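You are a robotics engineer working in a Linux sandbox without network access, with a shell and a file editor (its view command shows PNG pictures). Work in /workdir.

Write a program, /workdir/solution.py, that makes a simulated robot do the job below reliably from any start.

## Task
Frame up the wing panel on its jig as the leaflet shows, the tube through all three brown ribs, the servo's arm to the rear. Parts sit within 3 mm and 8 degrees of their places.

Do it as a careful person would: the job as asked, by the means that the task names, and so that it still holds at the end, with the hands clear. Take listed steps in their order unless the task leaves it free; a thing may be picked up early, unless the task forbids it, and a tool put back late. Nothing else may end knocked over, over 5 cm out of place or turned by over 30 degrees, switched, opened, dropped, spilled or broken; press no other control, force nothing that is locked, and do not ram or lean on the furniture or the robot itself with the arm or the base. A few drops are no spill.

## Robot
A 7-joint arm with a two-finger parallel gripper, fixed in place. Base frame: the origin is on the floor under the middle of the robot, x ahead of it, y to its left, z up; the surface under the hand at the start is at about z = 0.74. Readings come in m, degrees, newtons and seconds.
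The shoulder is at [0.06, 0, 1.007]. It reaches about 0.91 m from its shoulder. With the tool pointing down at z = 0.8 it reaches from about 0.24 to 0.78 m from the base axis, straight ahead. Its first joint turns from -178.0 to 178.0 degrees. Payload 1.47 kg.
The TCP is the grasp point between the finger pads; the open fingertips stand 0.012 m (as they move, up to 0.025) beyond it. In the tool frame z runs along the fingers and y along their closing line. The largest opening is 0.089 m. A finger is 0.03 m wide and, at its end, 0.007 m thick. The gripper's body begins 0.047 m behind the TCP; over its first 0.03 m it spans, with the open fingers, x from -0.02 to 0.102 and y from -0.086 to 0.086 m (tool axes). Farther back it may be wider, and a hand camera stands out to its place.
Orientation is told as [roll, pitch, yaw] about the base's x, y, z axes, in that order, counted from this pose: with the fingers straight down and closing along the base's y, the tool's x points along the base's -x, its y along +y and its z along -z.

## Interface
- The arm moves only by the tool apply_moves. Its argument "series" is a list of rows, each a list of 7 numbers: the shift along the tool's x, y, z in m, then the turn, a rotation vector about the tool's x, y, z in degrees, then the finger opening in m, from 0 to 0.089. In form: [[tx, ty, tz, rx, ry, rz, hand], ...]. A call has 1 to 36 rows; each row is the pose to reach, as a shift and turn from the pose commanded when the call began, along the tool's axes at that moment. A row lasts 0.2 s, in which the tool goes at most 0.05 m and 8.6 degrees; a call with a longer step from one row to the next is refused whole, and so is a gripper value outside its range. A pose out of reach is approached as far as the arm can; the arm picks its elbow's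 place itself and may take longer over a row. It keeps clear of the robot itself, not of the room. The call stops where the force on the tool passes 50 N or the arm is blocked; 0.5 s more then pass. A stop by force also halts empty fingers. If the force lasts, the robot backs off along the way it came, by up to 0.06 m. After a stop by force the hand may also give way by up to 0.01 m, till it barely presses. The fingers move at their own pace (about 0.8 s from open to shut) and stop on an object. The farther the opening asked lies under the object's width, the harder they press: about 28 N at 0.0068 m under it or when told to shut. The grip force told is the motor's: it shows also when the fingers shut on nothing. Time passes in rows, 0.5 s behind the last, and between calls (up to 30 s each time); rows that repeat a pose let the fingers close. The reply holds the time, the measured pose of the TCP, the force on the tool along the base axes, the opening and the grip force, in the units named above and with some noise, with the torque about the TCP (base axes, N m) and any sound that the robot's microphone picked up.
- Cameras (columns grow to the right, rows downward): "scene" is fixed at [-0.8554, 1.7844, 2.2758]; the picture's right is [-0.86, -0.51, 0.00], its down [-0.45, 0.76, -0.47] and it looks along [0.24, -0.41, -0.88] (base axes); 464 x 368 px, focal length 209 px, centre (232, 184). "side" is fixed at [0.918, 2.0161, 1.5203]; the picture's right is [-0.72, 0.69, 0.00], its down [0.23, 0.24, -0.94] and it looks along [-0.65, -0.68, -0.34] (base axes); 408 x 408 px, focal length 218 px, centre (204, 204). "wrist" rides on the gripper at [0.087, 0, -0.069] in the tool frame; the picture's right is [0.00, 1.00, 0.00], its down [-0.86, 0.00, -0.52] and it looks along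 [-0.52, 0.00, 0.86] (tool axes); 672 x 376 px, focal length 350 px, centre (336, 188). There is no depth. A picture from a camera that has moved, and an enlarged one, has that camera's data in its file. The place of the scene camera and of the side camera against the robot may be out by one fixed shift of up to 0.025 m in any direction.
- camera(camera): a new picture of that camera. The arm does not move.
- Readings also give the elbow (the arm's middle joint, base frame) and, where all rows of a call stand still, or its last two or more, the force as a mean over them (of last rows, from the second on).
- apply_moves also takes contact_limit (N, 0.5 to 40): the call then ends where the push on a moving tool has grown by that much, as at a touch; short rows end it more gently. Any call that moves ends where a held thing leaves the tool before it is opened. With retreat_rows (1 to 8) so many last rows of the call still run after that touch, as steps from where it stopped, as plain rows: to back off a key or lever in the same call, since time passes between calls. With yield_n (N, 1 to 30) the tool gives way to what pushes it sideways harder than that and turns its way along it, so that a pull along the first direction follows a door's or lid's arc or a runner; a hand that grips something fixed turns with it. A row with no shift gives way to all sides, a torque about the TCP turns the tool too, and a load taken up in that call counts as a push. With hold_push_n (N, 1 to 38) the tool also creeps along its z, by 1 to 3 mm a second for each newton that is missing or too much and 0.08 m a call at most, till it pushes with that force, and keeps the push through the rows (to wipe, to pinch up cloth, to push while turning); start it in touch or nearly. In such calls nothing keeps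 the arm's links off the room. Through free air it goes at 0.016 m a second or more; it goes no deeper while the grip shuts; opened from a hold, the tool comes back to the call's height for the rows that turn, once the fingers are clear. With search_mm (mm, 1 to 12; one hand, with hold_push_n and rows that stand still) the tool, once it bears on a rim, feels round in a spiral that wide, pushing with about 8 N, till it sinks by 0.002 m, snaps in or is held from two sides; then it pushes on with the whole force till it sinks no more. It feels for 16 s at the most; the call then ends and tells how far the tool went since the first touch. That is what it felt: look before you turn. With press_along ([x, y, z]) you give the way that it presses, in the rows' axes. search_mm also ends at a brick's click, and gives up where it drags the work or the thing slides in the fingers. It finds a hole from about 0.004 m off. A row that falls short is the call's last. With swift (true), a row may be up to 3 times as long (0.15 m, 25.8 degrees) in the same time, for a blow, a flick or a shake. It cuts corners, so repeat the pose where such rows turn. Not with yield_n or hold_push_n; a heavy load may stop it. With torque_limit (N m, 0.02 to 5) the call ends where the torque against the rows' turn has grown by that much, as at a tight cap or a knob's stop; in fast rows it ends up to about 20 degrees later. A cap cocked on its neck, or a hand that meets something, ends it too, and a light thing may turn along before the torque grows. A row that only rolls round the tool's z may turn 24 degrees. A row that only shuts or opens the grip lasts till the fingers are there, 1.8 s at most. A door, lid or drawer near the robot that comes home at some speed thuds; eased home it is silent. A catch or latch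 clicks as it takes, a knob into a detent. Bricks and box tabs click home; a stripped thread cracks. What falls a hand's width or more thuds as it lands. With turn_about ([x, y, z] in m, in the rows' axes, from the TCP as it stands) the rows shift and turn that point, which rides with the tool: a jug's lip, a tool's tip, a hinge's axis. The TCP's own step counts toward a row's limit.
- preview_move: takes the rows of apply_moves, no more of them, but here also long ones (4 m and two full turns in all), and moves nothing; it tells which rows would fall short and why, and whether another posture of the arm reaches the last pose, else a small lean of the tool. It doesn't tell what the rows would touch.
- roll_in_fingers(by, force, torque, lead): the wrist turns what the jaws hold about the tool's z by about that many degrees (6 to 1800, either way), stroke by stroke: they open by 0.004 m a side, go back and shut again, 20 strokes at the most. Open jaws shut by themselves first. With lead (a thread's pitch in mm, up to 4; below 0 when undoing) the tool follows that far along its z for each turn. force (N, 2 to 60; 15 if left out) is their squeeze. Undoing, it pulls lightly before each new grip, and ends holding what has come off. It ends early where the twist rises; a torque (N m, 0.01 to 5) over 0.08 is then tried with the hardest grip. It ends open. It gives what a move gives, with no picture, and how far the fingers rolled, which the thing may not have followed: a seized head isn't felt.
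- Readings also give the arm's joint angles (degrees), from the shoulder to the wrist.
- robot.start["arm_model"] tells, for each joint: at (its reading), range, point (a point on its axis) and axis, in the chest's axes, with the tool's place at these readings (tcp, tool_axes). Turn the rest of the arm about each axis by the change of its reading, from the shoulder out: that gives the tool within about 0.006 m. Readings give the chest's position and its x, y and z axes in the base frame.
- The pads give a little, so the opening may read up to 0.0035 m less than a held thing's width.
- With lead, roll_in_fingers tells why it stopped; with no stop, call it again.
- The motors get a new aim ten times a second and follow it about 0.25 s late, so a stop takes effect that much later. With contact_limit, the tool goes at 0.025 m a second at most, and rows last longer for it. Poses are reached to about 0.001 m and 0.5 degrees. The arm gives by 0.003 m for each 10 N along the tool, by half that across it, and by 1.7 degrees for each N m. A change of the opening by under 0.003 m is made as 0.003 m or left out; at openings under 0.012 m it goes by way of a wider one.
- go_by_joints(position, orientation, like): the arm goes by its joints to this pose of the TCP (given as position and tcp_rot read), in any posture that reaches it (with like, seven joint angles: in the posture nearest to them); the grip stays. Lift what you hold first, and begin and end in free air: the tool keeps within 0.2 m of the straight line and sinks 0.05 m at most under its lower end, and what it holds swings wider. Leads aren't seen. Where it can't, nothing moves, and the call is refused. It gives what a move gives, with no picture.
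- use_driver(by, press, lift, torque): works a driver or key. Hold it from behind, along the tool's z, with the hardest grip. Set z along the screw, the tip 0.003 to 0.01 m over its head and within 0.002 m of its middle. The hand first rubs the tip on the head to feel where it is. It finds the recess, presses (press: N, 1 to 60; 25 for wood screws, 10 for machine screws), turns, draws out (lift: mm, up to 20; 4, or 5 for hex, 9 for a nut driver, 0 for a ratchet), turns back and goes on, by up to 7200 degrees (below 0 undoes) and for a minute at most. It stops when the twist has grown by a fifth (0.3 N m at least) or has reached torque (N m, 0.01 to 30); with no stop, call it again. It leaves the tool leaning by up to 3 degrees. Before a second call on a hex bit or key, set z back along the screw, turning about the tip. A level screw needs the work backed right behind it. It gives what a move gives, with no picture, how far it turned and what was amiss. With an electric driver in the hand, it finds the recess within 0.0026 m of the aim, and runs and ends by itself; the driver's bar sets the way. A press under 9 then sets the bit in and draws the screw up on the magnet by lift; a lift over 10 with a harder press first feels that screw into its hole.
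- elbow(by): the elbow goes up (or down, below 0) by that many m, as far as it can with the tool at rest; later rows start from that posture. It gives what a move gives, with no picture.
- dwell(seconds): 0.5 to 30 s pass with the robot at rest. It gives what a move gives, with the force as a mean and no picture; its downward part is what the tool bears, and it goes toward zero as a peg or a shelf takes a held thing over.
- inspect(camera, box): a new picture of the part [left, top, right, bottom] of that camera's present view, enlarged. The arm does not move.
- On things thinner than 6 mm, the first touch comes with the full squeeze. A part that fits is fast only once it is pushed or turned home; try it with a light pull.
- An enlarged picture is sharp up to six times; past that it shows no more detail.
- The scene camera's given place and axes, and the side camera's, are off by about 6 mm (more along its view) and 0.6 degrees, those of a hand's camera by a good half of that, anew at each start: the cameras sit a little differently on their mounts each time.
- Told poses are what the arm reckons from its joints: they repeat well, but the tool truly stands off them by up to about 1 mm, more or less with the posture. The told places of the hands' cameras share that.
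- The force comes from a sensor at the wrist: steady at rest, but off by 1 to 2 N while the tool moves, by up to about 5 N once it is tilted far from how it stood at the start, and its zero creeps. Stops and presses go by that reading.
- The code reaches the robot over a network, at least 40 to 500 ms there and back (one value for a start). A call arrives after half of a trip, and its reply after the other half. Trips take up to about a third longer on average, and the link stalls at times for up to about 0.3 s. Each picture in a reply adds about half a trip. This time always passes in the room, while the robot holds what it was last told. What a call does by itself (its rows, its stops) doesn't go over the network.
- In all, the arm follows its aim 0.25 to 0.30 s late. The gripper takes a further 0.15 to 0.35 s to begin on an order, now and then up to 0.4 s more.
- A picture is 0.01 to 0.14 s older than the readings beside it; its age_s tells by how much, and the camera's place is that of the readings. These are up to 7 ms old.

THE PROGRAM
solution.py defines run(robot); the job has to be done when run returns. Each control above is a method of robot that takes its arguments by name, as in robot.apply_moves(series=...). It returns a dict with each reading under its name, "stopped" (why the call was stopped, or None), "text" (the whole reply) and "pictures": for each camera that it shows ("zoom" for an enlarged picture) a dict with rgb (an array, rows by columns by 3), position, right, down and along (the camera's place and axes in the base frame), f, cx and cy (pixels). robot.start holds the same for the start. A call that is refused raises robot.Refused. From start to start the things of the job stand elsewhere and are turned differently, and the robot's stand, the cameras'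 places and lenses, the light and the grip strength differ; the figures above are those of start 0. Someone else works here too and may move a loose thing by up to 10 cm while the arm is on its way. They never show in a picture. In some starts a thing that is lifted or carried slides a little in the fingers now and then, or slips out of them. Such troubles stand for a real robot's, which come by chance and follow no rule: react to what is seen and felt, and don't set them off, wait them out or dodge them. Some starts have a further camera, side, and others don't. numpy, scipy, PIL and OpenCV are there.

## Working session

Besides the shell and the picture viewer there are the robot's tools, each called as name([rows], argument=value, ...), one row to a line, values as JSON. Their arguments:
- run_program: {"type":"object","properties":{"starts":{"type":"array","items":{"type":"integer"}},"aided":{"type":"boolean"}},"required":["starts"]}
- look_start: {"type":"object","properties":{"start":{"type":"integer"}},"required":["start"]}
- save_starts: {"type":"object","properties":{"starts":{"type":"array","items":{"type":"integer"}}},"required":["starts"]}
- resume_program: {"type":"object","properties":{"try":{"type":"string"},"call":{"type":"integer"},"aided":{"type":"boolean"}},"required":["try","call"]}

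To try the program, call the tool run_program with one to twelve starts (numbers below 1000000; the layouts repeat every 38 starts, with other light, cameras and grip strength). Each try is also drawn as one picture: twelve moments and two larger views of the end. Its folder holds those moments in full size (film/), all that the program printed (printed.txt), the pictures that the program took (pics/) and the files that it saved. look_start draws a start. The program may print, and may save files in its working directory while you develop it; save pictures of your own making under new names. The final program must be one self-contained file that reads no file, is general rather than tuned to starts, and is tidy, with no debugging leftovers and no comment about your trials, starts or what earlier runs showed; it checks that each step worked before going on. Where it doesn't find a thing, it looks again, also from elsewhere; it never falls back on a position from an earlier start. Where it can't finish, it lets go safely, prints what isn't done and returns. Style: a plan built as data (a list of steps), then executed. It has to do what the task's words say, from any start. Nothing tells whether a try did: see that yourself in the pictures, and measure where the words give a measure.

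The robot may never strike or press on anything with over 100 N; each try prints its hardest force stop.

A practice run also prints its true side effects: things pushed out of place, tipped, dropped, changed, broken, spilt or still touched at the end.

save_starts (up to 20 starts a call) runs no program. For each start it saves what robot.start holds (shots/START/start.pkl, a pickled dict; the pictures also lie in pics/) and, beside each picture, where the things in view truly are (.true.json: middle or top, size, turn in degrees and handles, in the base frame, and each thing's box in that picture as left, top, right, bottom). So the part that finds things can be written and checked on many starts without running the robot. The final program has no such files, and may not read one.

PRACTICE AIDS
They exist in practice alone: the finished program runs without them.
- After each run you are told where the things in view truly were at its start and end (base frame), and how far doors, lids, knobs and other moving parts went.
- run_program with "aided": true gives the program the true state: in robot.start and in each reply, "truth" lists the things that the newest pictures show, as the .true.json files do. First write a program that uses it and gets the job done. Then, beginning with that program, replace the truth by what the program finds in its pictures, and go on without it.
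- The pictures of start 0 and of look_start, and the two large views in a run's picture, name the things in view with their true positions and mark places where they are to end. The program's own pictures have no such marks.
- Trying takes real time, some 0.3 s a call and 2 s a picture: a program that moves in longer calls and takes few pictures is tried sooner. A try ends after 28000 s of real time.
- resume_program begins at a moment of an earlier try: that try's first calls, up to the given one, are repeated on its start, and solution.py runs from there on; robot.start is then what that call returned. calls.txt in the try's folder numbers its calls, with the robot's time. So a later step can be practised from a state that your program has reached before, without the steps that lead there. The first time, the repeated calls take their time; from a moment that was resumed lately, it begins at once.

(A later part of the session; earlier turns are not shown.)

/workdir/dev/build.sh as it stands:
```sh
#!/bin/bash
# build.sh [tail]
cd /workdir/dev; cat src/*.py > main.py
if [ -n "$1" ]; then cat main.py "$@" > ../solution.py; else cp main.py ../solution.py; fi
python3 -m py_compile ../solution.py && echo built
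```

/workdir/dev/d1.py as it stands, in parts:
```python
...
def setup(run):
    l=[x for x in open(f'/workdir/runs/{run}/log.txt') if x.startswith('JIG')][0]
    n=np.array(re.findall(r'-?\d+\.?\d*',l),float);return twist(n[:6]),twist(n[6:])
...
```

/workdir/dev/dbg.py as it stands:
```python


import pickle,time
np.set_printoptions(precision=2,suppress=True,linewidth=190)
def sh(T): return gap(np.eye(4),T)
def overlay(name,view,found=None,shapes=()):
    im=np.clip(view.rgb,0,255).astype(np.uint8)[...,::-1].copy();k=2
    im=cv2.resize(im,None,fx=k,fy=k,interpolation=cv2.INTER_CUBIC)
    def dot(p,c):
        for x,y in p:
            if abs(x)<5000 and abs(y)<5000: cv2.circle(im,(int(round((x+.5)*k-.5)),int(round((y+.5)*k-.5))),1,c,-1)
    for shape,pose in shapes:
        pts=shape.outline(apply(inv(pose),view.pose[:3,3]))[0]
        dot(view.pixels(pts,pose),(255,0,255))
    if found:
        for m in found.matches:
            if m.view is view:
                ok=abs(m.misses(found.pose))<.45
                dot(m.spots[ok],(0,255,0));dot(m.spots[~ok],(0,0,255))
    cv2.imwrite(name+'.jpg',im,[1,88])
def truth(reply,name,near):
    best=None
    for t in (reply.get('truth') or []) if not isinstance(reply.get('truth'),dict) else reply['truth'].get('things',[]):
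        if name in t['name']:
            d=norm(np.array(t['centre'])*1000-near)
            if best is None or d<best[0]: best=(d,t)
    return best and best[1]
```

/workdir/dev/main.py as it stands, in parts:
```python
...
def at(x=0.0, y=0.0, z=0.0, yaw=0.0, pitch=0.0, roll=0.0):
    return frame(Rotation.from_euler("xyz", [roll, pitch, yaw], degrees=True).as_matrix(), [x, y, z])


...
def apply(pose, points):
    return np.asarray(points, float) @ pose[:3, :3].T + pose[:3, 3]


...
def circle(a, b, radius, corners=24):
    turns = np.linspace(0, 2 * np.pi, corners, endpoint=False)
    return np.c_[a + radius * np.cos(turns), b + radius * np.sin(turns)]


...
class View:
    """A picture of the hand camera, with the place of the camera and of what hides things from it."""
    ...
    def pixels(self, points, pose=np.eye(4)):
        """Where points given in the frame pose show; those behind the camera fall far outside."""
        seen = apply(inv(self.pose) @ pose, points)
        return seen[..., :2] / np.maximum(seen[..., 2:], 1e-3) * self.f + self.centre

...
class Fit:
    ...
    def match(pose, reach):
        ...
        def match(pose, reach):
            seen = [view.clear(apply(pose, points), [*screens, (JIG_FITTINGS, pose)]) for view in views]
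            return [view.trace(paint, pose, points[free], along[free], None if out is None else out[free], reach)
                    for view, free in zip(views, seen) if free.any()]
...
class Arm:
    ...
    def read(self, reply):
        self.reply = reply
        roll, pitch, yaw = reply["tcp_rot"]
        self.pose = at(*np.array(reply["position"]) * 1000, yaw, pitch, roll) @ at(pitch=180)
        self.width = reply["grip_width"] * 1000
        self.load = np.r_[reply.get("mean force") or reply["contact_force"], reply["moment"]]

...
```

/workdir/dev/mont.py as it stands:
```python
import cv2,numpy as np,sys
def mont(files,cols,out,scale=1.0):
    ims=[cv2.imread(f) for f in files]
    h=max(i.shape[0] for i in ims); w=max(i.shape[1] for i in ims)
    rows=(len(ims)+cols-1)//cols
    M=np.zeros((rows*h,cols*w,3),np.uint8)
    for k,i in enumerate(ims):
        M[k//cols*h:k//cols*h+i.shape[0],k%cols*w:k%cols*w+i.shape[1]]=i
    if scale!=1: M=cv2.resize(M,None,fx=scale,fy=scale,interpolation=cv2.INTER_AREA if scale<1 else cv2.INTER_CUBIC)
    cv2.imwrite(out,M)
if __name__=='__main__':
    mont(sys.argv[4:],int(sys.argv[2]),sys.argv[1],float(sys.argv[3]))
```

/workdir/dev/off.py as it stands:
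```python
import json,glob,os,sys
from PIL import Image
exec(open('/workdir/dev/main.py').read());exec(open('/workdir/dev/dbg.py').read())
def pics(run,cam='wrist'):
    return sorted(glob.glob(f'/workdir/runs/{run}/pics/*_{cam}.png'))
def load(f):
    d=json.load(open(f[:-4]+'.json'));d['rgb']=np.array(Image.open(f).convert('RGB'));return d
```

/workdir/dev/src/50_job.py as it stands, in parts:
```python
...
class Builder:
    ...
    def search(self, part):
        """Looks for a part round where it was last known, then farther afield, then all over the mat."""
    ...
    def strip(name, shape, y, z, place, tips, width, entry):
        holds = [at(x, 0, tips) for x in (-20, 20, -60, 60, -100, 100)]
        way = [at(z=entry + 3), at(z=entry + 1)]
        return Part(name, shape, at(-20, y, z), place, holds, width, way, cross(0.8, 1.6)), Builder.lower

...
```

```bash
cd /workdir/runs; for s in 39 46 ; do echo == $s; awk '/DONE servo t/{p=1} p' 020_start$s/log.txt | cut -c1-150 | head -70; done
```

```text
== 39
DONE servo t 1208 real 2524
   fit[measure] n130 0.92 234 [ 1.33  0.27  1.89 -9.89 -0.06  0.13] T-m [-0.2 -2.6 -2.5] yaw 0.0 tilt 0
   AT trailing edge t 1221 err 612.9 [ -19.56 -374.5    -0.01   -9.89   -0.05    0.09] 
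   GRASP [-20.    0.   -2.7] yaw 0 (0, 37)
   fit[take] n131 1.00 130 [ 0.   -0.11  0.04  0.02  0.02 -0.13] T-m [-0.2 -2.5 -2.6] yaw 0.0 tilt 0
    tips c [ -38.37 -373.52    4.22] F [-0.09 -0.35  0.01  0.06  0.02  0.  ] w 37.4 
    tips c [ -38.37 -373.99   -2.35] F [-0.19 -0.35  0.21  0.06  0.02  0.  ] w 37.4 
   fit[sight] n132 0.96 66 [-0.    0.8   0.    0.   -0.   -0.18] T-m [-0.3 -1.7 -2.9] yaw -90.0 tilt 10
   jig[sight] 0.78 39 [-0.19  0.   -0.04 -0.01 -0.01  0.04]
    part c [71.59  0.53 15.19] F [-0.06 -0.03 -0.09 -0.02  0.02 -0.01] w 26.6 
    part c [71.46  0.52 12.99] F [-0.06  0.06 -0.01  0.    0.02 -0.01] w 26.6 
    part   [71.06 -0.14 10.96] F [ 0.54  0.08  0.04  0.02  0.   -0.05] w 26.6 
    part   [71.25 -0.19  9.  ] F [ 0.88  0.06  0.49 -0.01  0.   -0.06] w 26.6 
    part   [71.55  0.01  7.4 ] F [ 1.23  0.09  0.68  0.02 -0.03 -0.05] w 26.6 
    part   [72.05  0.01  4.7 ] F [ 1.41 -0.01  0.79  0.03  0.   -0.05] w 26.6 
    part   [72.15  0.01  4.4 ] F [-0.65  0.38  3.2   0.06  0.06 -0.04] w 26.6 
    part   [72.12 -0.09  4.4 ] F [-1.85  0.77  5.18  0.04  0.12 -0.05] w 26.6 
    part   [72.39 -0.39  4.01] F [-0.84 -0.13  5.79  0.05  0.08 -0.03] w 26.6 
    part   [72.16  0.    3.2 ] F [-0.35 -0.25  5.24  0.03  0.07 -0.04] w 26.3 
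    part   [72.16  0.    3.1 ] F [-1.7   0.19  7.77  0.05  0.15 -0.03] w 26.3 
    part   [72.19  0.    3.11] F [-0.87  0.8   8.89  0.06  0.2  -0.06] w 26.3 
    part   [71.89  0.    3.2 ] F [ 1.88 -0.15  3.    0.04  0.04 -0.02] w 26.3 
   SINK 3.1
   fit[measure] n136 0.96 227 [-1.28 -0.96 -2.23 -4.99 -0.    0.09] T-m [ 0.2 -1.8 -1.7] yaw -90.0 tilt 0
   AT trailing edge t 1286 err 2.7 [ 71.44   0.19   1.36  -4.69  -0.04 -89.94] [-0.19 -0.16  1.36 -4.69 -0.05  0.06]
   GRASP [-20.    0.    0.8] yaw 0 (0, 37)
   fit[take] n137 0.98 118 [ 0.   -0.1   0.04  0.03  0.01 -0.18] T-m [ 0.3 -1.8 -1.8] yaw -90.0 tilt 0
    tips c [70.71 21.13  8.29] F [ 0.08 -0.05  0.06  0.01  0.01  0.  ] w 37.4 
    tips c [70.9  20.58  3.09] F [-0.02  0.05 -0.14 -0.01  0.01  0.  ] w 37.4 
trailing edge: the fingers did not get hold of it
   fit[measure] n141 0.90 197 [-0.43 -0.18 -0.45 -0.99  0.05  0.09] T-m [-0.1 -2.1 -1.7] yaw -90.0 tilt 0
   AT trailing edge t 1313 err 2.9 [ 70.89  -0.14   1.49  -5.65   0.02 -89.97] [ 0.14 -0.71  1.49 -5.65  0.02  0.03]
   GRASP [-20.    0.    0.8] yaw 0 (0, 37)
   fit[take] n142 0.79 100 [ 0.   -0.05  0.04  0.    0.01 -0.18] T-m [-0.1 -2.1 -1.7] yaw -90.0 tilt 0
    tips c [71.21 21.14  8.63] F [ 0.08  0.05 -0.24  0.    0.01  0.01] w 36.6 
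    tips c [71.62 20.23  2.43] F [-0.02 -0.25 -0.04  0.03  0.    0.  ] w 36.6 
trailing edge: the fingers did not get hold of it
   fit[measure] n146 0.98 217 [-1.05  0.87  0.27 -1.2  -0.13  0.17] T-m [ 0.2 -1.4 -2.4] yaw -90.0 tilt 0
   AT trailing edge t 1341 err 3.8 [ 71.14   0.06   2.06  -6.91  -0.05 -89.94] [-0.06 -0.46  2.06 -6.91 -0.05  0.05]
   GRASP [-20.    0.    4.3] yaw 0 (0, 37)
   fit[take] n147 0.98 123 [ 0.   -0.21  0.03  0.02  0.02 -0.2 ] T-m [ 0.4 -1.4 -2.5] yaw -90.0 tilt 0
    tips c [73.68 21.05 13.11] F [ 0.08  0.05 -0.14 -0.01  0.01  0.01] w 36.6 
    tips c [71.87 20.44  6.5 ] F [-0.12  0.05 -0.04 -0.01 -0.02  0.01] w 36.6 
    tips   [72.05 20.44  6.76] F [-0.14 -0.02  0.38  0.02 -0.02  0.  ] w 0.0 
trailing edge: it is not between the fingers
   fit[measure] n151 0.95 214 [-0.77  0.08 -1.17  4.41  0.04  0.14] T-m [ 0.3 -1.3 -1.7] yaw -90.0 tilt 0
   AT trailing edge t 1367 err 2.3 [ 70.54   0.18   1.12  -2.59   0.04 -89.9 ] [-0.18 -1.06  1.12 -2.59  0.04  0.11]
   GRASP [-20.    0.    0.8] yaw 0 (0, 37)
   fit[take] n152 0.88 103 [ 0.   -0.01  0.04  0.02  0.01 -0.28] T-m [ 0.3 -1.3 -1.7] yaw -90.0 tilt 0
    tips c [71.13 20.84  8.13] F [-0.12 -0.05 -0.04  0.   -0.02  0.  ] w 36.6 
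    tips c [71.06 21.5   2.53] F [-0.02  0.05  0.16  0.    0.    0.  ] w 36.6 
trailing edge: the fingers did not get hold of it
   fit[measure] n156 0.94 207 [-0.18  1.71 -0.5   0.54  0.01  0.05] T-m [ 0.2 -1.8 -1.3] yaw -90.0 tilt 0
   AT trailing edge t 1395 err 1.6 [ 71.56  -0.28   0.96  -2.06   0.05 -89.97] [ 0.28 -0.04  0.96 -2.06  0.05  0.03]
DONE trailing edge t 1395 real 2838
   fit[measure] n160 0.97 257 [ 1.07  0.54  0.19  0.36 -0.1   0.14] T-m [ 0.  -2.1 -0.4] yaw 0.0 tilt 0
   AT leading edge t 1407 err 519.2 [ -19.7  -328.66   -0.97    0.36   -0.08    0.12] 
   GRASP [-20.   0.   1.] yaw 0 (0, 22)
   fit[take] n161 1.00 127 [ 0.    0.01 -0.01  0.01 -0.   -0.13] T-m [ 0.  -2.1 -0.4] yaw 0.0 tilt 0
    tips c [ -39.44 -327.84    4.9 ] F [-0.12  0.05  0.06 -0.01 -0.02  0.  ] w 21.8 
    tips c [ -38.63 -327.54   -0.7 ] F [ 0.18 -0.05  0.06  0.01  0.03  0.  ] w 21.8 
   fit[sight] n162 0.97 38 [-0.    0.73 -0.    0.    0.   -0.24] T-m [ 0.1 -1.9 -1.3] yaw -90.0 tilt 1
   jig[sight] 1.00 88 [ 1.06 -0.   -0.53 -0.   -0.04 -0.03]
    part c [-72.2    0.12  18.85] F [ 0.03  0.01  0.08 -0.02 -0.01  0.  ] w 10.7 
    part c [-70.81  -0.23  15.81] F [ 0.14 -0.04 -0.01  0.01  0.02  0.01] w 10.7 
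    part   [-70.81  -0.33  14.81] F [-0.09  0.04 -0.12  0.   -0.05  0.  ] w 10.7 
    part   [-71.41   0.46  12.61] F [-0.15  0.03 -0.15 -0.03 -0.02 -0.01] w 10.7 
    part   [-71.51   0.56  10.61] F [-0.02 -0.05 -0.07 -0.02 -0.02  0.  ] w 10.7 
    part   [-70.8   -0.24   8.01] F [-0.19  0.08  0.04 -0.06 -0.03  0.  ] w 10.7 
    part   [-70.72   0.02   6.55] F [ 0.67 -0.84  1.04 -0.08 -0.07  0.05] w 10.7 
== 46
DONE servo t 1142 real 2375
   fit[measure] n130 0.87 213 [ 0.34 -0.23  0.16 -0.82 -0.17 -0.01] T-m [-1.2  0.8 -1.3] yaw 0.0 tilt 0
   AT trailing edge t 1154 err 612.6 [ -20.66 -373.85   -1.23   -0.82   -0.17   -0.06] 
   GRASP [-20.    0.   -2.7] yaw 0 (0, 37)
   fit[take] n131 1.00 121 [ 0.    0.09  0.01  0.01  0.01 -0.02] T-m [-1.2  0.7 -1.3] yaw 0.0 tilt 0
    tips c [ -39.77 -373.65    2.32] F [-0.02 -0.17  0.16  0.03  0.02  0.01] w 37.3 
    tips c [ -39.36 -374.19   -3.98] F [-0.12 -0.17  0.16  0.02  0.02  0.01] w 37.3 
   fit[sight] n132 0.95 62 [ 0.   -0.39 -0.   -0.    0.    0.09] T-m [-0.9  0.8 -0.5] yaw -90.0 tilt 1
   jig[sight] 0.82 108 [ 0.74 -0.72 -0.17 -0.   -0.01  0.  ]
    part c [72.3  -0.31 14.55] F [ 0.06 -0.1   0.09  0.01 -0.02  0.01] w 25.7 
    part c [72.48 -1.35 12.49] F [ 0.13 -0.08  0.13  0.01  0.    0.  ] w 25.7 
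    part   [72.28 -0.55 10.59] F [ 0.05 -0.04  0.07  0.01  0.03  0.01] w 25.7 
    part   [72.58 -1.41  8.46] F [-0.11 -0.11  0.24  0.04 -0.02  0.01] w 25.7 
    part   [73.06 -0.57  8.32] F [-0.17 -0.33  2.58 -0.13 -0.07 -0.01] w 25.7 
    part   [73.29 -0.47  8.32] F [-2.13 -0.19  5.41  0.08 -0.04  0.03] w 25.7 
    part   [73.39 -0.47  8.32] F [-2.1  -0.03  7.57  0.01 -0.07  0.01] w 25.7 
    part   [73.53 -0.47  8.22] F [-3.24 -0.02  9.44  0.02 -0.05  0.01] w 25.7 
    part   [71.44 -0.31  7.76] F [-0.72  0.11  0.38  0.    0.05  0.03] w 25.7 
   SINK 8.3
    part c [72.52 -1.28 15.05] F [-0.19  0.22  0.07 -0.01 -0.02  0.  ] w 25.7 
    part c [72.24 -2.01 13.26] F [-0.19 -0.06  0.13  0.01 -0.02  0.01] w 25.7 
    part   [72.14 -2.11 11.06] F [ 0.06  0.07 -0.07 -0.01  0.01 -0.01] w 25.7 
    part   [72.14 -1.01  9.06] F [ 0.1   0.04  0.05  0.02  0.   -0.01] w 25.7 
    part   [72.72 -1.07  8.32] F [ 0.06 -0.05  2.38  0.05 -0.03  0.02] w 25.7 
    part   [72.82 -1.07  8.32] F [-2.02 -0.1   5.74  0.05  0.    0.02] w 25.7 
    part   [72.9  -1.07  8.22] F [-1.    0.07  6.33  0.05 -0.03  0.02] w 25.7 
    part   [73.   -1.07  8.22] F [-3.06  0.11  9.41  0.07 -0.06  0.  ] w 25.7 
    part   [71.04 -1.51  6.95] F [-0.14  0.07  0.43  0.03  0.02  0.02] w 25.7 
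   SINK 8.3
    part c [73.25 -0.9  15.35] F [ 0.07  0.02 -0.12 -0.01  0.01  0.  ] w 25.7 
    part c [73.53 -0.97 12.62] F [-0.02 -0.01 -0.14  0.    0.01  0.  ] w 25.7 
    part   [73.23 -0.71 10.45] F [ 0.07 -0.06 -0.11  0.02 -0.01 -0.01] w 25.7 
    part   [73.   -0.67  8.52] F [ 0.02  0.04  0.15  0.01 -0.01 -0.01] w 25.7 
    part   [73.57 -0.57  8.32] F [-0.89  0.02  2.88  0.05  0.    0.02] w 25.7 
    part   [73.65 -0.57  8.22] F [-0.43 -0.08  4.39  0.06 -0.04  0.02] w 25.7 
    part   [73.65 -0.57  8.22] F [-2.56 -0.08  7.52  0.08 -0.04  0.  ] w 25.7 
    part   [73.89 -0.57  8.12] F [-3.52 -0.12  9.15  0.09 -0.05  0.03] w 25.7 
    part   [72.44 -0.47  8.12] F [ 0.72 -0.01  2.69  0.   -0.03 -0.11] w 25.7 
   SINK 8.3
    part c [72.82  0.52 14.25] F [ 0.06  0.05  0.07 -0.01 -0.02 -0.01] w 25.7 
    part c [72.44 -0.41 13.36] F [ 0.13 -0.01  0.22  0.02  0.01 -0.01] w 25.7 
    part   [72.54 -0.31 11.46] F [-0.07  0.1   0.   -0.01 -0.02  0.01] w 25.7 
    part   [71.54 -0.51  9.36] F [-0.08  0.12 -0.07 -0.04 -0.01  0.01] w 25.7 
    part   [72.25  0.83  8.32] F [ 0.17  0.19  1.69 -0.28 -0.06 -0.01] w 25.7 
    part   [72.05  0.73  8.32] F [ 0.19  0.22  2.67 -0.03 -0.06  0.01] w 25.7 
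    part   [72.15  0.73  8.32] F [-2.31  0.24  5.97  0.01 -0.05 -0.01] w 25.7 
    part   [72.62  0.73  8.22] F [-3.67  0.24  8.81  0.02 -0.06 -0.02] w 25.7 
    part   [70.9   0.73  7.92] F [0.2  0.04 0.87 0.01 0.03 0.01] w 25.7 
   SINK 8.3
    part c [71.33 -1.57 14.22] F [ 0.01  0.12 -0.18 -0.02  0.   -0.01] w 25.7 
    part c [71.19 -0.27 12.92] F [ 0.   -0.01 -0.17  0.   -0.01 -0.01] w 25.7 
    part   [71.83 -0.67 10.72] F [-0.07  0.04  0.04 -0.01 -0.02  0.02] w 25.7 
    part   [71.79 -0.57  8.72] F [-0.18 -0.04  0.14 -0.01 -0.03  0.01] w 25.7 
    part   [71.73 -0.67  7.52] F [-1.4   0.06  1.98  0.02  0.    0.03] w 25.7 
    part   [71.13 -0.67  7.12] F [-2.53  0.07  3.63  0.03 -0.01  0.04] w 25.7 
    part   [71.   -0.67  3.62] F [-0.41  0.08  0.05 -0.02  0.    0.  ] w 25.7 
    part   [71.   -0.47  2.82] F [-1.36  0.04  2.1  -0.01  0.03  0.01] w 25.7 
    part   [71.   -0.47  2.72] F [-2.98  0.02  5.62  0.04  0.05  0.02] w 25.7 
    part   [71.   -0.47  2.72] F [-3.91  0.    7.3   0.04  0.09  0.04] w 25.7 
    part   [71.04 -0.47  2.72] F [-2.16  0.01  7.91  0.04  0.13  0.02] w 25.7 
    part   [71.04 -0.47  2.72] F [-3.06  0.04  9.52  0.03  0.14  0.02] w 25.7 
    part   [70.44 -0.77  2.92] F [ 1.07  0.25  3.13  0.02  0.01 -0.01] w 25.7 
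   SINK 2.8
   fit[measure] n136 0.98 209 [ 0.03  1.55 -1.96 -4.75  0.17  0.01] T-m [-1.4  0.5 -1.9] yaw -90.0 tilt 0
   AT trailing edge t 1277 err 3.0 [ 71.28  -0.29   1.39  -4.5    0.18 -90.02] [ 0.29 -0.32  1.39 -4.5   0.19 -0.01]
   GRASP [-20.    0.    0.8] yaw 0 (0, 37)
   fit[take] n137 0.87 118 [ 0.   -0.18  0.04  0.    0.02 -0.06] T-m [-1.2  0.5 -2. ] yaw -90.0 tilt 0
    tips c [71.83 19.13  8.44] F [-0.18  0.18  0.16 -0.03 -0.03  0.  ] w 36.5 
    tips c [72.04 19.03  3.14] F [-0.08  0.08  0.06 -0.03 -0.01  0.02] w 36.5 
trailing edge: the fingers did not get hold of it
```

```bash
cd /workdir; grep -h -o '"name": "trailing[^}]*}' shots/*/pics/000_scene.true.json | head -2; python3 - <<'E'
import json
for s in (40,50,49):
  for c in ('scene','side'):
    t=json.load(open(f'/workdir/shots/{s}/pics/000_{c}.true.json'));t=t if isinstance(t,list) else t.get('things')
    for x in t:
        if 'trail' in x['name'] or 'jig' in x['name']: print(s,x)
E
ls runs/020_start39/pics | sed -n '125,150p'; python3 dev/mont.py /tmp/m.png 2 1 $(ls runs/020_start39/pics/*_wrist.png | sed -n '128,133p')
```

```text
"name": "trailing edge strip", "centre": [0.5, -0.464, 0.763], "size": [0.344, 0.026, 0.009], "yaw": 0.0, "tilt": 0, "foot_top_z": [0.759, 0.768], "box": [218, 51, 243, 60]}
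"name": "trailing edge strip", "centre": [0.55, -0.514, 0.763], "size": [0.344, 0.026, 0.009], "yaw": 0.0, "tilt": 0, "foot_top_z": [0.759, 0.768], "box": [150, 60, 181, 64]}
40 {'name': 'trailing edge strip', 'centre': [0.65, -0.464, 0.763], 'size': [0.344, 0.026, 0.009], 'yaw': 0.0, 'tilt': 0, 'foot_top_z': [0.759, 0.768], 'box': [238, 54, 261, 63]}
40 {'name': 'wing jig', 'centre': [0.67, -0.09, 0.759], 'size': [0.38, 0.2, 0.021], 'yaw': -90.0, 'tilt': 0, 'foot_top_z': [0.749, 0.77], 'box': [211, 61, 245, 79]}
40 {'name': 'trailing edge strip', 'centre': [0.65, -0.464, 0.763], 'size': [0.344, 0.026, 0.009], 'yaw': 0.0, 'tilt': 0, 'foot_top_z': [0.759, 0.768], 'box': [242, 65, 275, 76]}
40 {'name': 'wing jig', 'centre': [0.67, -0.09, 0.759], 'size': [0.38, 0.2, 0.021], 'yaw': -90.0, 'tilt': 0, 'foot_top_z': [0.749, 0.77], 'box': [197, 72, 250, 90]}
368_wrist.json
368_wrist.png
378_wrist.json
378_wrist.png
399_wrist.json
399_wrist.png
401_wrist.json
401_wrist.png
403_wrist.json
403_wrist.png
405_wrist.json
405_wrist.png
408_wrist.json
408_wrist.png
418_wrist.json
418_wrist.png
438_wrist.json
438_wrist.png
440_wrist.json
440_wrist.png
442_wrist.json
442_wrist.png
444_wrist.json
444_wrist.png
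447_wrist.json
447_wrist.png
```

View /tmp/m.png

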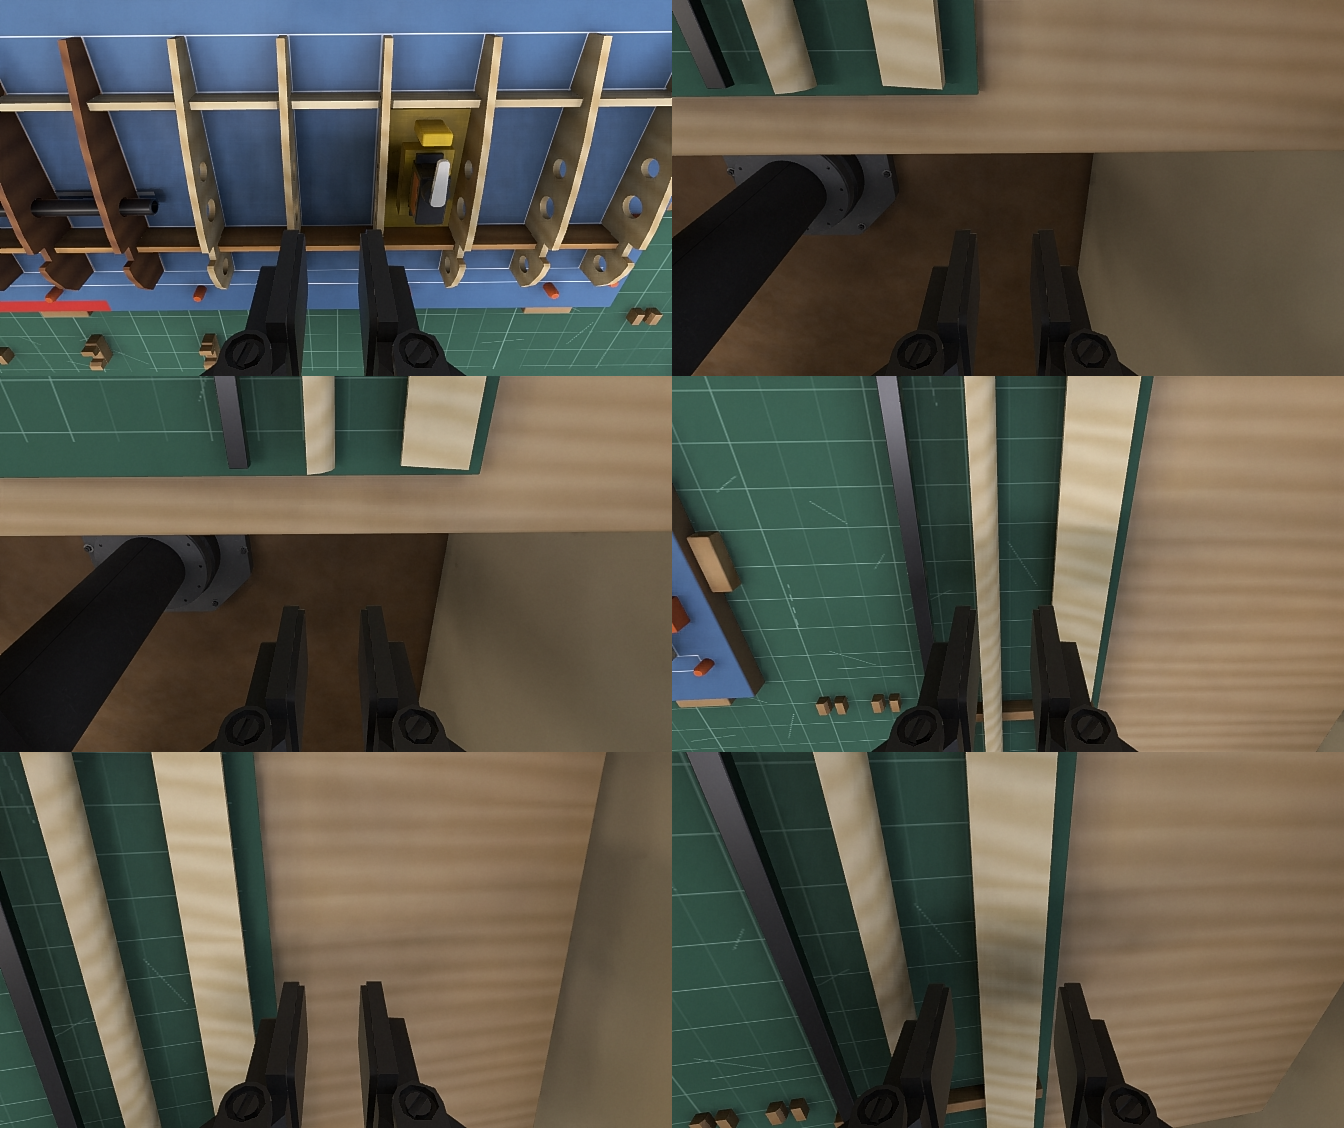

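```bash
cd /workdir/dev; ./build.sh dbg.py trace.py; cat > e1.py <<'E'
exec(open('d1.py').read().split("if __name__")[0])
run='020_start39';J,M=setup(run);fs=pics(run)[128:133]
pose=J@at(-20,-374,-2)
tiles=[]
for f in fs:
    v=View(load(f),np.ones(3),M)
    e=apply(inv(pose),v.pose[:3,3]);print(f,e)
    x=max(e[0]-30,-172)
    c=v.pixels([[x,0,4]],pose)[0]
    k=5;x0,y0=int(c[0]-65),max(int(c[1]-40),0)
    im=np.array(Image.open(f).convert('RGB'))[y0:y0+60,x0:x0+130,::-1]
    im=cv2.resize(im,None,fx=k,fy=k,interpolation=cv2.INTER_CUBIC)
    for (y,z),col in zip([(-13,0),(-13,9),(13,2.5),(13,0)],[(0,0,255),(255,0,255),(255,255,0),(255,0,0)]):
        for p in v.pixels([(xx,y,z) for xx in np.arange(-172,172,3)],pose):
            cv2.circle(im,(int((p[0]-x0+.5)*k),int((p[1]-y0+.5)*k)),1,col,-1)
    tiles.append(im)
tiles.append(tiles[0]*0)
cv2.imwrite('/tmp/m.png',np.vstack([np.hstack(tiles[i:i+2]) for i in (0,2,4)]))
E
python3 e1.py
```

```text
built
/workdir/runs/020_start39/pics/793_wrist.png [-132.28  -39.04  149.98]
/workdir/runs/020_start39/pics/795_wrist.png [-130.7    40.46  147.92]
/workdir/runs/020_start39/pics/797_wrist.png [ 85.16  43.93 151.89]
/workdir/runs/020_start39/pics/799_wrist.png [ 71.01 -21.85 165.37]
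/workdir/runs/020_start39/pics/802_wrist.png [ 70.2   21.72 118.71]
```

View /tmp/m.png

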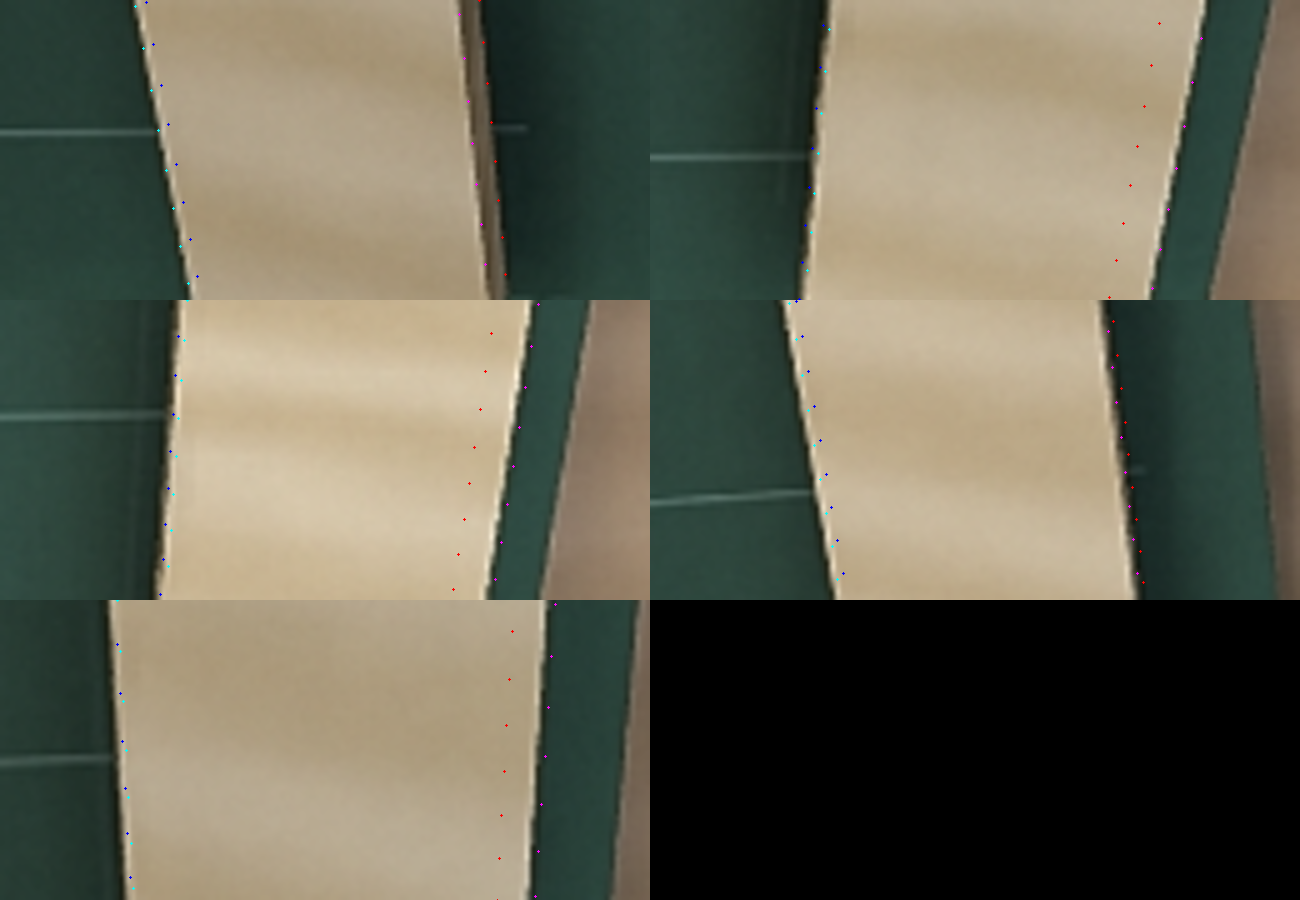

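```bash
cd /workdir/runs; cat > ../dev/st.py <<'E'
import sys,re,glob
def nums(s): return [float(x) for x in re.findall(r'-?\d+\.?\d*',s)]
pat=sys.argv[2] if len(sys.argv)>2 else 'spar|edge'
for f in sorted(glob.glob(f'/workdir/runs/{sys.argv[1]}*/log.txt')):
    print('==',f.split('/')[-2]);cur=None;out='';last=None
    for l in open(f):
        m=re.match(r'   AT (.*) t (\d+) err (\S+) (.*)',l)
        if m:
            if cur!=m[1]:
                if out and re.search(pat,cur): print(' ',cur,out)
                cur=m[1];out=''
            else: out+=f' AT{m[3]}'
        elif 'fit[sight]' in l: n=nums(l.split(']',1)[1]);out+=f' | hand y{n[4]:+.1f} yaw{n[8]:+.2f}'
        elif 'jig[sight]' in l: n=nums(l);out+=f' jig({n[2]:+.1f},{n[3]:+.1f},{n[4]:+.1f}) n{n[1]:.0f}'
        elif l.startswith('    part'): prev,last=last,nums(l)
        elif 'SINK' in l: out+=f' S{nums(l)[0]:.1f}@({prev[0]:.1f},{prev[1]:.1f})'
        elif not l.startswith((' ','DONE','JIG','BROWN')): out+=' !'+l.strip()[-40:]
    if out and re.search(pat,cur): print(' ',cur,out)
E
python3 ../dev/st.py 020 'edge|top'
```

```text
== 020_start39
  trailing edge  | hand y+0.8 yaw-0.18 jig(-0.2,+0.0,-0.0) n39 S3.1@(72.2,0.0) AT2.7 !edge: the fingers did not get hold of it AT2.9 !edge: the fingers did not get hold of it AT3.8 !ling edge: it is not between the fingers AT2.3 !edge: the fingers did not get hold of it AT1.6
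  leading edge  | hand y+0.7 yaw-0.24 jig(+1.1,-0.0,-0.5) n88 S0.6@(-69.9,-0.4) AT1.3
  top spar  | hand y+0.8 yaw-0.17 jig(+0.7,+0.0,-0.6) n97 S0.9@(-34.2,-0.4) AT1.6 !The wing panel is framed up.
== 020_start40
  trailing edge  | hand y-0.2 yaw+0.45 jig(+0.8,-0.3,-0.2) n77 S9.6@(73.3,-0.4) S9.7@(73.6,-1.2) S9.6@(74.2,0.0) S9.4@(73.1,0.5) S9.4@(72.1,0.1) S9.8@(73.1,-2.1) S9.6@(74.5,0.1) S9.7@(72.9,1.5) S2.7@(70.5,-0.7) AT1.6
  leading edge  | hand y-0.5 yaw-0.14 jig(+1.0,-0.0,-0.9) n81 S14.6@(-71.5,0.1) S-0.2@(-72.0,-0.5) AT2.0
  top spar  | hand y-0.3 yaw-0.06 jig(+1.2,+0.2,-0.8) n85 S6.0@(-33.4,-0.5) S5.9@(-33.4,-0.2) S5.9@(-33.1,-0.4) S6.0@(-33.4,0.6) S5.2@(-35.1,-0.5) S6.0@(-33.2,-2.0) S6.1@(-31.7,-0.3) S5.8@(-33.8,1.5) S0.0@(-35.9,-0.1) AT1.7 !The wing panel is framed up.
== 020_start41
  trailing edge  | hand y+0.8 yaw+0.00 jig(-0.2,-0.5,+0.5) n74 S1.9@(72.1,-1.3) AT1.8
  leading edge  | hand y+0.7 yaw-0.10 jig(+0.1,-0.3,-0.3) n115 S-0.6@(-70.4,-0.9) AT1.4
  top spar  | hand y+0.8 yaw-0.01 jig(-0.1,-0.5,-0.4) n119 S0.3@(-35.0,-0.4) AT1.9 !The wing panel is framed up.
== 020_start45
  trailing edge  | hand y+0.2 yaw-0.11 jig(+0.6,-0.0,-0.4) n66 S3.0@(71.5,-0.6) AT4.9 !e arm did not get through (out of reach) ! arm did not get through (out of reach). !dge; put in the top spar; clear the hand
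== 020_start46
  trailing edge  | hand y-0.4 yaw+0.09 jig(+0.7,-0.7,-0.2) n108 S8.3@(73.5,-0.5) S8.3@(73.0,-1.1) S8.3@(73.9,-0.6) S8.3@(72.6,0.7) S2.8@(71.0,-0.5) AT3.0 !edge: the fingers did not get hold of it ! arm did not get through (out of reach). !dge; put in the top spar; clear the hand
== 020_start49
== 020_start50
  trailing edge  | hand y+0.1 yaw+0.02 jig(-0.2,-0.3,+0.3) n65 S3.0@(72.2,-0.2) AT3.3 !edge: the fingers did not get hold of it AT2.1
  leading edge  | hand y-0.0 yaw-0.03 jig(+0.9,+0.3,-0.3) n95 S0.4@(-70.0,0.9) AT1.2
  top spar  | hand y+0.0 yaw-0.09 jig(+0.1,-0.0,-0.2) n119 S0.5@(-35.1,0.5) AT1.6 !The wing panel is framed up.
== 020_start51
== 020_start54
  trailing edge  | hand y-0.7 yaw-0.01 jig(-0.1,+0.1,-0.2) n46 S3.0@(71.7,0.2) AT2.5 !edge: the fingers did not get hold of it AT3.2 !edge: the fingers did not get hold of it AT3.4 !edge: the fingers did not get hold of it ! arm did not get through (out of reach). !dge; put in the top spar; clear the hand
== 020_start55
== 020_start56
  trailing edge  | hand y+0.3 yaw+0.07 jig(+0.6,+0.0,-0.1) n87 S8.0@(72.9,-0.4) S8.4@(72.6,-1.0) S8.3@(74.0,0.4) S7.6@(72.8,-0.8) S2.9@(71.4,-0.7) AT3.6 !ling edge: it is not between the fingers AT7.4 !e arm did not get through (out of reach) ! arm did not get through (out of reach). !dge; put in the top spar; clear the hand
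== 020_start61
  trailing edge  | hand y+0.5 yaw+0.08 jig(-0.1,+0.0,+0.0) n42 S4.0@(71.0,-1.8) AT6.6 | hand y+0.5 yaw+0.21 jig(-0.4,+0.0,-0.2) n40 S-0.5@(71.2,0.0) AT5.6 !edge: the fingers did not get hold of it AT3.1 !edge: the fingers did not get hold of it AT1.3
  leading edge  | hand y+0.6 yaw-0.01 jig(+0.9,-0.0,-0.5) n104 S4.8@(-70.6,0.5) S0.3@(-70.3,-1.7) AT1.2
  top spar  | hand y+0.6 yaw-0.02 jig(+1.0,+0.0,-0.5) n98 S1.4@(-34.5,-0.4) AT1.5 !The wing panel is framed up.
```

```bash
cd /workdir/runs; python3 ../dev/st.py 020_start4 'rib|tall|low' | cut -c1-260; awk '/DONE leading/{p=1} p' 020_start40/log.txt | cut -c1-150 | (head -14; tail -22)
```

```text
== 020_start40
  tall spar  | hand y-0.3 yaw-0.09 jig(-0.1,-0.1,-0.2) n351 S8.5@(-36.3,-0.0) S5.0@(-36.3,-0.3) S9.1@(-35.1,2.3) S9.0@(-34.5,0.3) S-0.1@(-37.0,-0.8) AT0.8
  low spar  | hand y-0.3 yaw-0.05 jig(+0.3,-0.0,-0.4) n295 S9.2@(34.7,-0.6) S0.2@(32.9,0.3) AT1.1
  pale rib at -160 mm  | hand y-0.4 yaw+0.18 jig(+0.4,+0.8,-0.4) n332 S0.8@(-3.0,-159.3) AT0.7
  pale rib at -120 mm  | hand y-0.3 yaw+0.16 jig(+0.6,+0.5,-0.5) n394 S0.6@(-2.9,-119.4) AT0.9
  pale rib at -80 mm  | hand y-0.1 yaw-0.04 jig(+0.6,+0.4,-0.1) n404 S-0.3@(-3.5,-79.3) AT0.8
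  pale rib at -40 mm  | hand y-0.4 yaw+0.16 jig(+0.7,+0.3,-0.3) n417 S0.1@(-3.1,-39.7) AT2.2
  pale rib at 0 mm  | hand y-0.3 yaw+0.14 jig(+0.5,+0.4,+0.1) n356 S-0.4@(-3.2,0.6) AT0.3
  pale rib at 40 mm  | hand y-0.4 yaw+0.19 jig(+0.6,+0.4,-0.1) n325 S0.3@(-2.6,41.0) AT0.6
  brown rib at 80 mm  | hand y-0.3 yaw-0.01 jig(+0.4,+0.2,-0.4) n194 S0.3@(-2.9,80.4) AT0.6
  brown rib at 120 mm  | hand y-0.3 yaw+0.01 jig(+0.7,-0.2,+0.1) n192 S-0.5@(-2.8,120.2) AT0.1
  brown rib at 160 mm  | hand y-0.3 yaw-0.00 jig(+1.1,-0.1,+0.6) n140 S-0.4@(-2.7,160.3) AT0.9
== 020_start41
  tall spar  !tall spar: it is not between the fingers AT428.5 | hand y+0.7 yaw+0.02 jig(-0.0,-0.1,+0.1) n352 S-0.1@(-35.0,-1.0) AT0.9
  low spar  | hand y+0.7 yaw-0.03 jig(-0.6,-0.4,-0.2) n295 S1.2@(35.1,-1.3) AT1.3
  pale rib at -160 mm  | hand y+0.7 yaw+0.25 jig(-0.5,-0.5,-0.1) n320 S3.1@(-4.0,-160.6) S3.1@(-3.8,-160.5) S2.8@(-3.8,-160.2) S3.0@(-4.2,-161.1) S3.0@(-5.2,-160.9) S2.9@(-4.0,-160.6) AT1.3
  pale rib at -120 mm  | hand y+0.7 yaw+0.26 jig(-0.5,-0.4,+0.0) n332 S0.8@(-3.9,-120.6) AT0.6
  pale rib at -80 mm  | hand y+0.6 yaw+0.27 jig(-0.6,-0.3,-0.2) n342 S-0.4@(-3.8,-80.3) AT1.7
  pale rib at -40 mm  | hand y+0.7 yaw+0.01 jig(-0.4,-0.1,-0.0) n329 S0.7@(-3.9,-40.3) AT1.8
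  pale rib at 0 mm  | hand y+0.6 yaw+0.13 jig(-0.3,-0.1,-0.2) n332 S0.6@(-4.2,-0.6) AT1.1
  pale rib at 40 mm  | hand y+0.6 yaw+0.28 jig(-0.1,-0.2,+0.1) n288 S0.8@(-3.8,39.6) AT0.8
  brown rib at 80 mm  | hand y+0.7 yaw+0.11 jig(-0.1,+0.2,-0.6) n180 S1.5@(-3.6,79.8) AT0.8
  brown rib at 120 mm  | hand y+0.7 yaw+0.09 jig(-0.1,-0.3,-0.5) n153 S0.5@(-3.3,119.5) AT0.8
  brown rib at 160 mm  | hand y+0.6 yaw+0.10 jig(-0.0,-0.2,-0.3) n110 S0.4@(-3.8,159.7) AT0.9
== 020_start45
  tall spar  | hand y-0.0 yaw-0.09 jig(+0.1,-0.1,-0.2) n369 S0.6@(-36.2,-0.9) AT1.1
  low spar  | hand y-0.0 yaw-0.00 jig(+0.3,-0.2,+0.0) n317 S5.9@(34.6,-0.7) S0.9@(34.1,-0.9) AT1.3
  pale rib at -160 mm  | hand y-0.2 yaw+0.25 jig(+0.7,+0.2,-0.1) n379 S0.3@(-3.2,-159.6) AT0.8
  pale rib at -120 mm  | hand y-0.1 yaw+0.20 jig(+0.5,-0.0,-0.1) n398 S0.8@(-3.5,-120.0) AT0.9
  pale rib at -80 mm  | hand y-0.1 yaw+0.13 jig(+0.5,-0.1,-0.2) n393 S0.2@(-3.5,-80.2) AT3.0 | hand y+0.0 yaw+0.00 jig(+0.3,-0.2,+0.0) n371 S-1.7@(-3.0,-80.2) AT2.3 | hand y+0.0 yaw-0.04 jig(+0.6,-0.1,-0.1) n418 S-0.4@(-4.2,-79.7) AT1.0
  pale rib at -40 mm  | hand y-0.2 yaw+0.21 jig(+0.5,-0.1,+0.0) n480 S-0.2@(-3.0,-40.1) AT2.0
  pale rib at 0 mm  | hand y-0.1 yaw+0.01 jig(+0.6,-0.3,+0.1) n417 S0.4@(-2.9,-0.3) AT0.8
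  pale rib at 40 mm  | hand y-0.1 yaw+0.21 jig(+0.7,-0.2,-0.1) n361 S0.0@(-3.1,39.9) AT0.8
  brown rib at 80 mm  | hand y-0.0 yaw-0.03 jig(+0.5,+0.1,-0.6) n248 S0.3@(-2.8,80.1) AT0.6
  brown rib at 120 mm  | hand y-0.2 yaw+0.20 jig(+0.5,-0.1,-0.4) n197 S1.2@(-2.7,120.1) AT1.1
  brown rib at 160 mm  | hand y-0.1 yaw+0.05 jig(+0.5,-0.3,-0.6) n152 S0.5@(-3.3,159.5) AT1.1
== 020_start46
  tall spar  | hand y-0.3 yaw-0.05 jig(+0.2,-0.3,-0.2) n325 S0.0@(-36.6,-0.3) AT0.7
  low spar  | hand y-0.2 yaw-0.08 jig(+0.4,-0.1,+0.0) n329 S3.8@(34.1,-0.8) S3.8@(34.8,-1.2) S3.8@(35.7,-0.5) S3.7@(34.6,-1.2) S-0.3@(33.6,-0.3) AT0.7
  pale rib at -160 mm  | hand y-0.2 yaw+0.21 jig(+0.5,-0.1,-0.2) n312 S-0.4@(-3.5,-159.9) AT0.8
  pale rib at -120 mm  | hand y-0.2 yaw+0.10 jig(+0.7,+0.0,+0.1) n353 S0.6@(-2.6,-119.9) AT1.1
  pale rib at -80 mm  | hand y+0.0 yaw-0.04 jig(+0.5,-0.3,-0.3) n385 S1.1@(-3.2,-80.2) AT2.2 | hand y+0.1 yaw-0.17 jig(+0.5,-0.0,-0.1) n362 S-0.7@(-3.0,-80.0) AT1.6
  pale rib at -40 mm  | hand y-0.2 yaw+0.08 jig(+0.3,-0.1,-0.1) n348 S0.4@(-3.8,-40.5) AT0.8
  pale rib at 0 mm  | hand y-0.2 yaw+0.12 jig(+0.6,-0.5,+0.0) n368 S0.3@(-2.4,-0.3) AT0.4
  pale rib at 40 mm  | hand y-0.3 yaw+0.32 jig(+0.6,-0.2,-0.3) n335 S0.5@(-4.1,40.3) AT0.9
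  brown rib at 80 mm  | hand y-0.2 yaw-0.08 jig(+0.7,-0.2,-0.3) n275 S0.5@(-3.4,79.4) AT0.6
  brown rib at 120 mm  | hand y-0.3 yaw-0.02 jig(+0.6,-0.1,-0.6) n204 S0.7@(-2.5,119.5) AT0.7
  brown rib at 160 mm  | hand y-0.2 yaw-0.04 jig(+0.6,-0.2,-0.7) n164 S0.6@(-2.8,159.8) AT0.8
== 020_start49
  tall spar  | hand y-0.5 yaw-0.04 jig(+0.3,-0.0,-0.3) n356 S0.4@(-35.3,1.8) AT1.7
  low spar  | hand y-0.5 yaw-0.06 jig(+0.1,+0.3,-0.1) n314 S4.5@(34.3,0.7) S4.7@(34.7,-0.6) S0.4@(34.5,3.1) AT2.9 | hand y-0.5 yaw-0.03 jig(-0.6,+0.7,-0.3) n313 S1.5@(34.0,2.8) AT2.6 | hand y-0.5 yaw-0.04 jig(-0.5,+0.5,-0.1) n319 S3.8@(33.9,0.8) S3.6@(33.8,-0.
DONE leading edge t 1263 real 2767
   fit[measure] n150 0.92 215 [ 0.53 -0.13 -0.34  2.62 -0.03 -0.01] T-m [-2.1  1.1 -0.3] yaw 0.0 tilt 0
   AT top spar t 1272 err 494.8 [ -20.78 -294.27   -1.07    2.54   -0.01   -0.12] 
   GRASP [-20.   0.  -1.] yaw 0 (0, 19)
   fit[take] n151 0.92 133 [ 0.    0.27 -0.01 -0.01 -0.01  0.1 ] T-m [-2.1  0.8 -0.3] yaw 0.0 tilt 0
    tips c [ -39.24 -293.68    2.7 ] F [ 0.68  0.21  0.44 -0.05  0.09  0.01] w 17.6 
    tips c [ -39.69 -293.38   -4.2 ] F [ 0.08  0.11  0.04 -0.03  0.02  0.02] w 17.6 
   fit[sight] n152 0.88 43 [-0.   -0.29 -0.    0.    0.   -0.06] T-m [-1.5  2.   0.5] yaw -90.0 tilt 0
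   jig[sight] 0.80 85 [ 1.22  0.18 -0.78  0.01  0.01  0.01]
    part c [-35.79  -0.    28.41] F [ 0.18  0.12  0.12 -0.02  0.03  0.  ] w 8.1 
    part c [-34.71   0.79  26.41] F [ 0.08  0.01  0.23 -0.02  0.02  0.  ] w 8.1 
    part   [-33.51  -0.08  25.38] F [ 0.03  0.13  0.88  0.23 -0.04  0.01] w 8.1 
    part   [-34.05  -0.02  24.24] F [-0.08  0.1   2.93  0.41 -0.02  0.  ] w 8.1 
    part   [-33.47  -0.92  24.24] F [-1.01  0.82  5.78  0.38 -0.01  0.07] w 8.1 
    part   [-34.29   2.16  24.65] F [ 0.09 -0.01  0.69  0.14 -0.01  0.  ] w 8.1 
    part   [-34.55   1.7   24.41] F [-0.02  0.35  3.25  0.15 -0.02 -0.01] w 8.1 
    part   [-33.95   1.6   24.11] F [-1.12  0.35  5.33  0.17  0.01  0.02] w 8.1 
    part   [-33.87   1.7   24.11] F [-0.11  0.26  6.24  0.16 -0.01  0.03] w 8.1 
    part   [-33.87   1.6   24.11] F [-0.92  0.41  7.97  0.18  0.    0.03] w 8.1 
    part   [-33.77   1.5   24.01] F [-2.67  0.87 11.22  0.13  0.02  0.02] w 8.1 
    part   [-35.93   2.18  22.62] F [0.12 0.06 0.5  0.03 0.01 0.  ] w 8.1 
   SINK 5.8
    part c [-36.11   0.01  28.19] F [-0.02 -0.13 -0.15  0.06  0.02  0.  ] w 8.1 
    part c [-36.85  -0.03  26.84] F [ 0.08  0.   -0.08  0.02 -0.02  0.  ] w 8.1 
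    part   [-36.45   0.18  24.24] F [ 0.18  0.19  0.31 -0.02  0.05 -0.02] w 8.1 
    part   [-36.55  -0.22  22.14] F [ 0.19  0.03  0.09 -0.02  0.03  0.  ] w 8.1 
    part   [-35.85   0.58  20.04] F [ 0.17 -0.07  0.09  0.02  0.06  0.  ] w 8.1 
    part   [-36.55  -0.1   18.31] F [ 0.25 -0.21  0.43 -0.07  0.03  0.01] w 8.1 
    part   [-35.91  -0.1   18.21] F [-0.52 -0.31  3.66 -0.09  0.04  0.05] w 8.1 
    part   [-35.91  -0.1   18.21] F [-0.76 -0.36  5.16 -0.09  0.07  0.03] w 8.1 
    part   [-36.25   0.4   18.21] F [ 0.7  -0.51  2.61 -0.1   0.02  0.02] w 8.1 
   SINK 0.0
   fit[measure] n156 0.64 132 [-0.83  1.66  0.37 -2.82  0.06  0.09] T-m [-1.2  0.6 -0.1] yaw -90.0 tilt 0
   AT top spar t 1406 err 1.7 [-35.76   1.38  19.31  -2.87   0.06 -90.03] [-1.38  0.24  0.31 -2.87  0.06 -0.02]
DONE top spar t 1406 real 3203
The wing panel is framed up.
```

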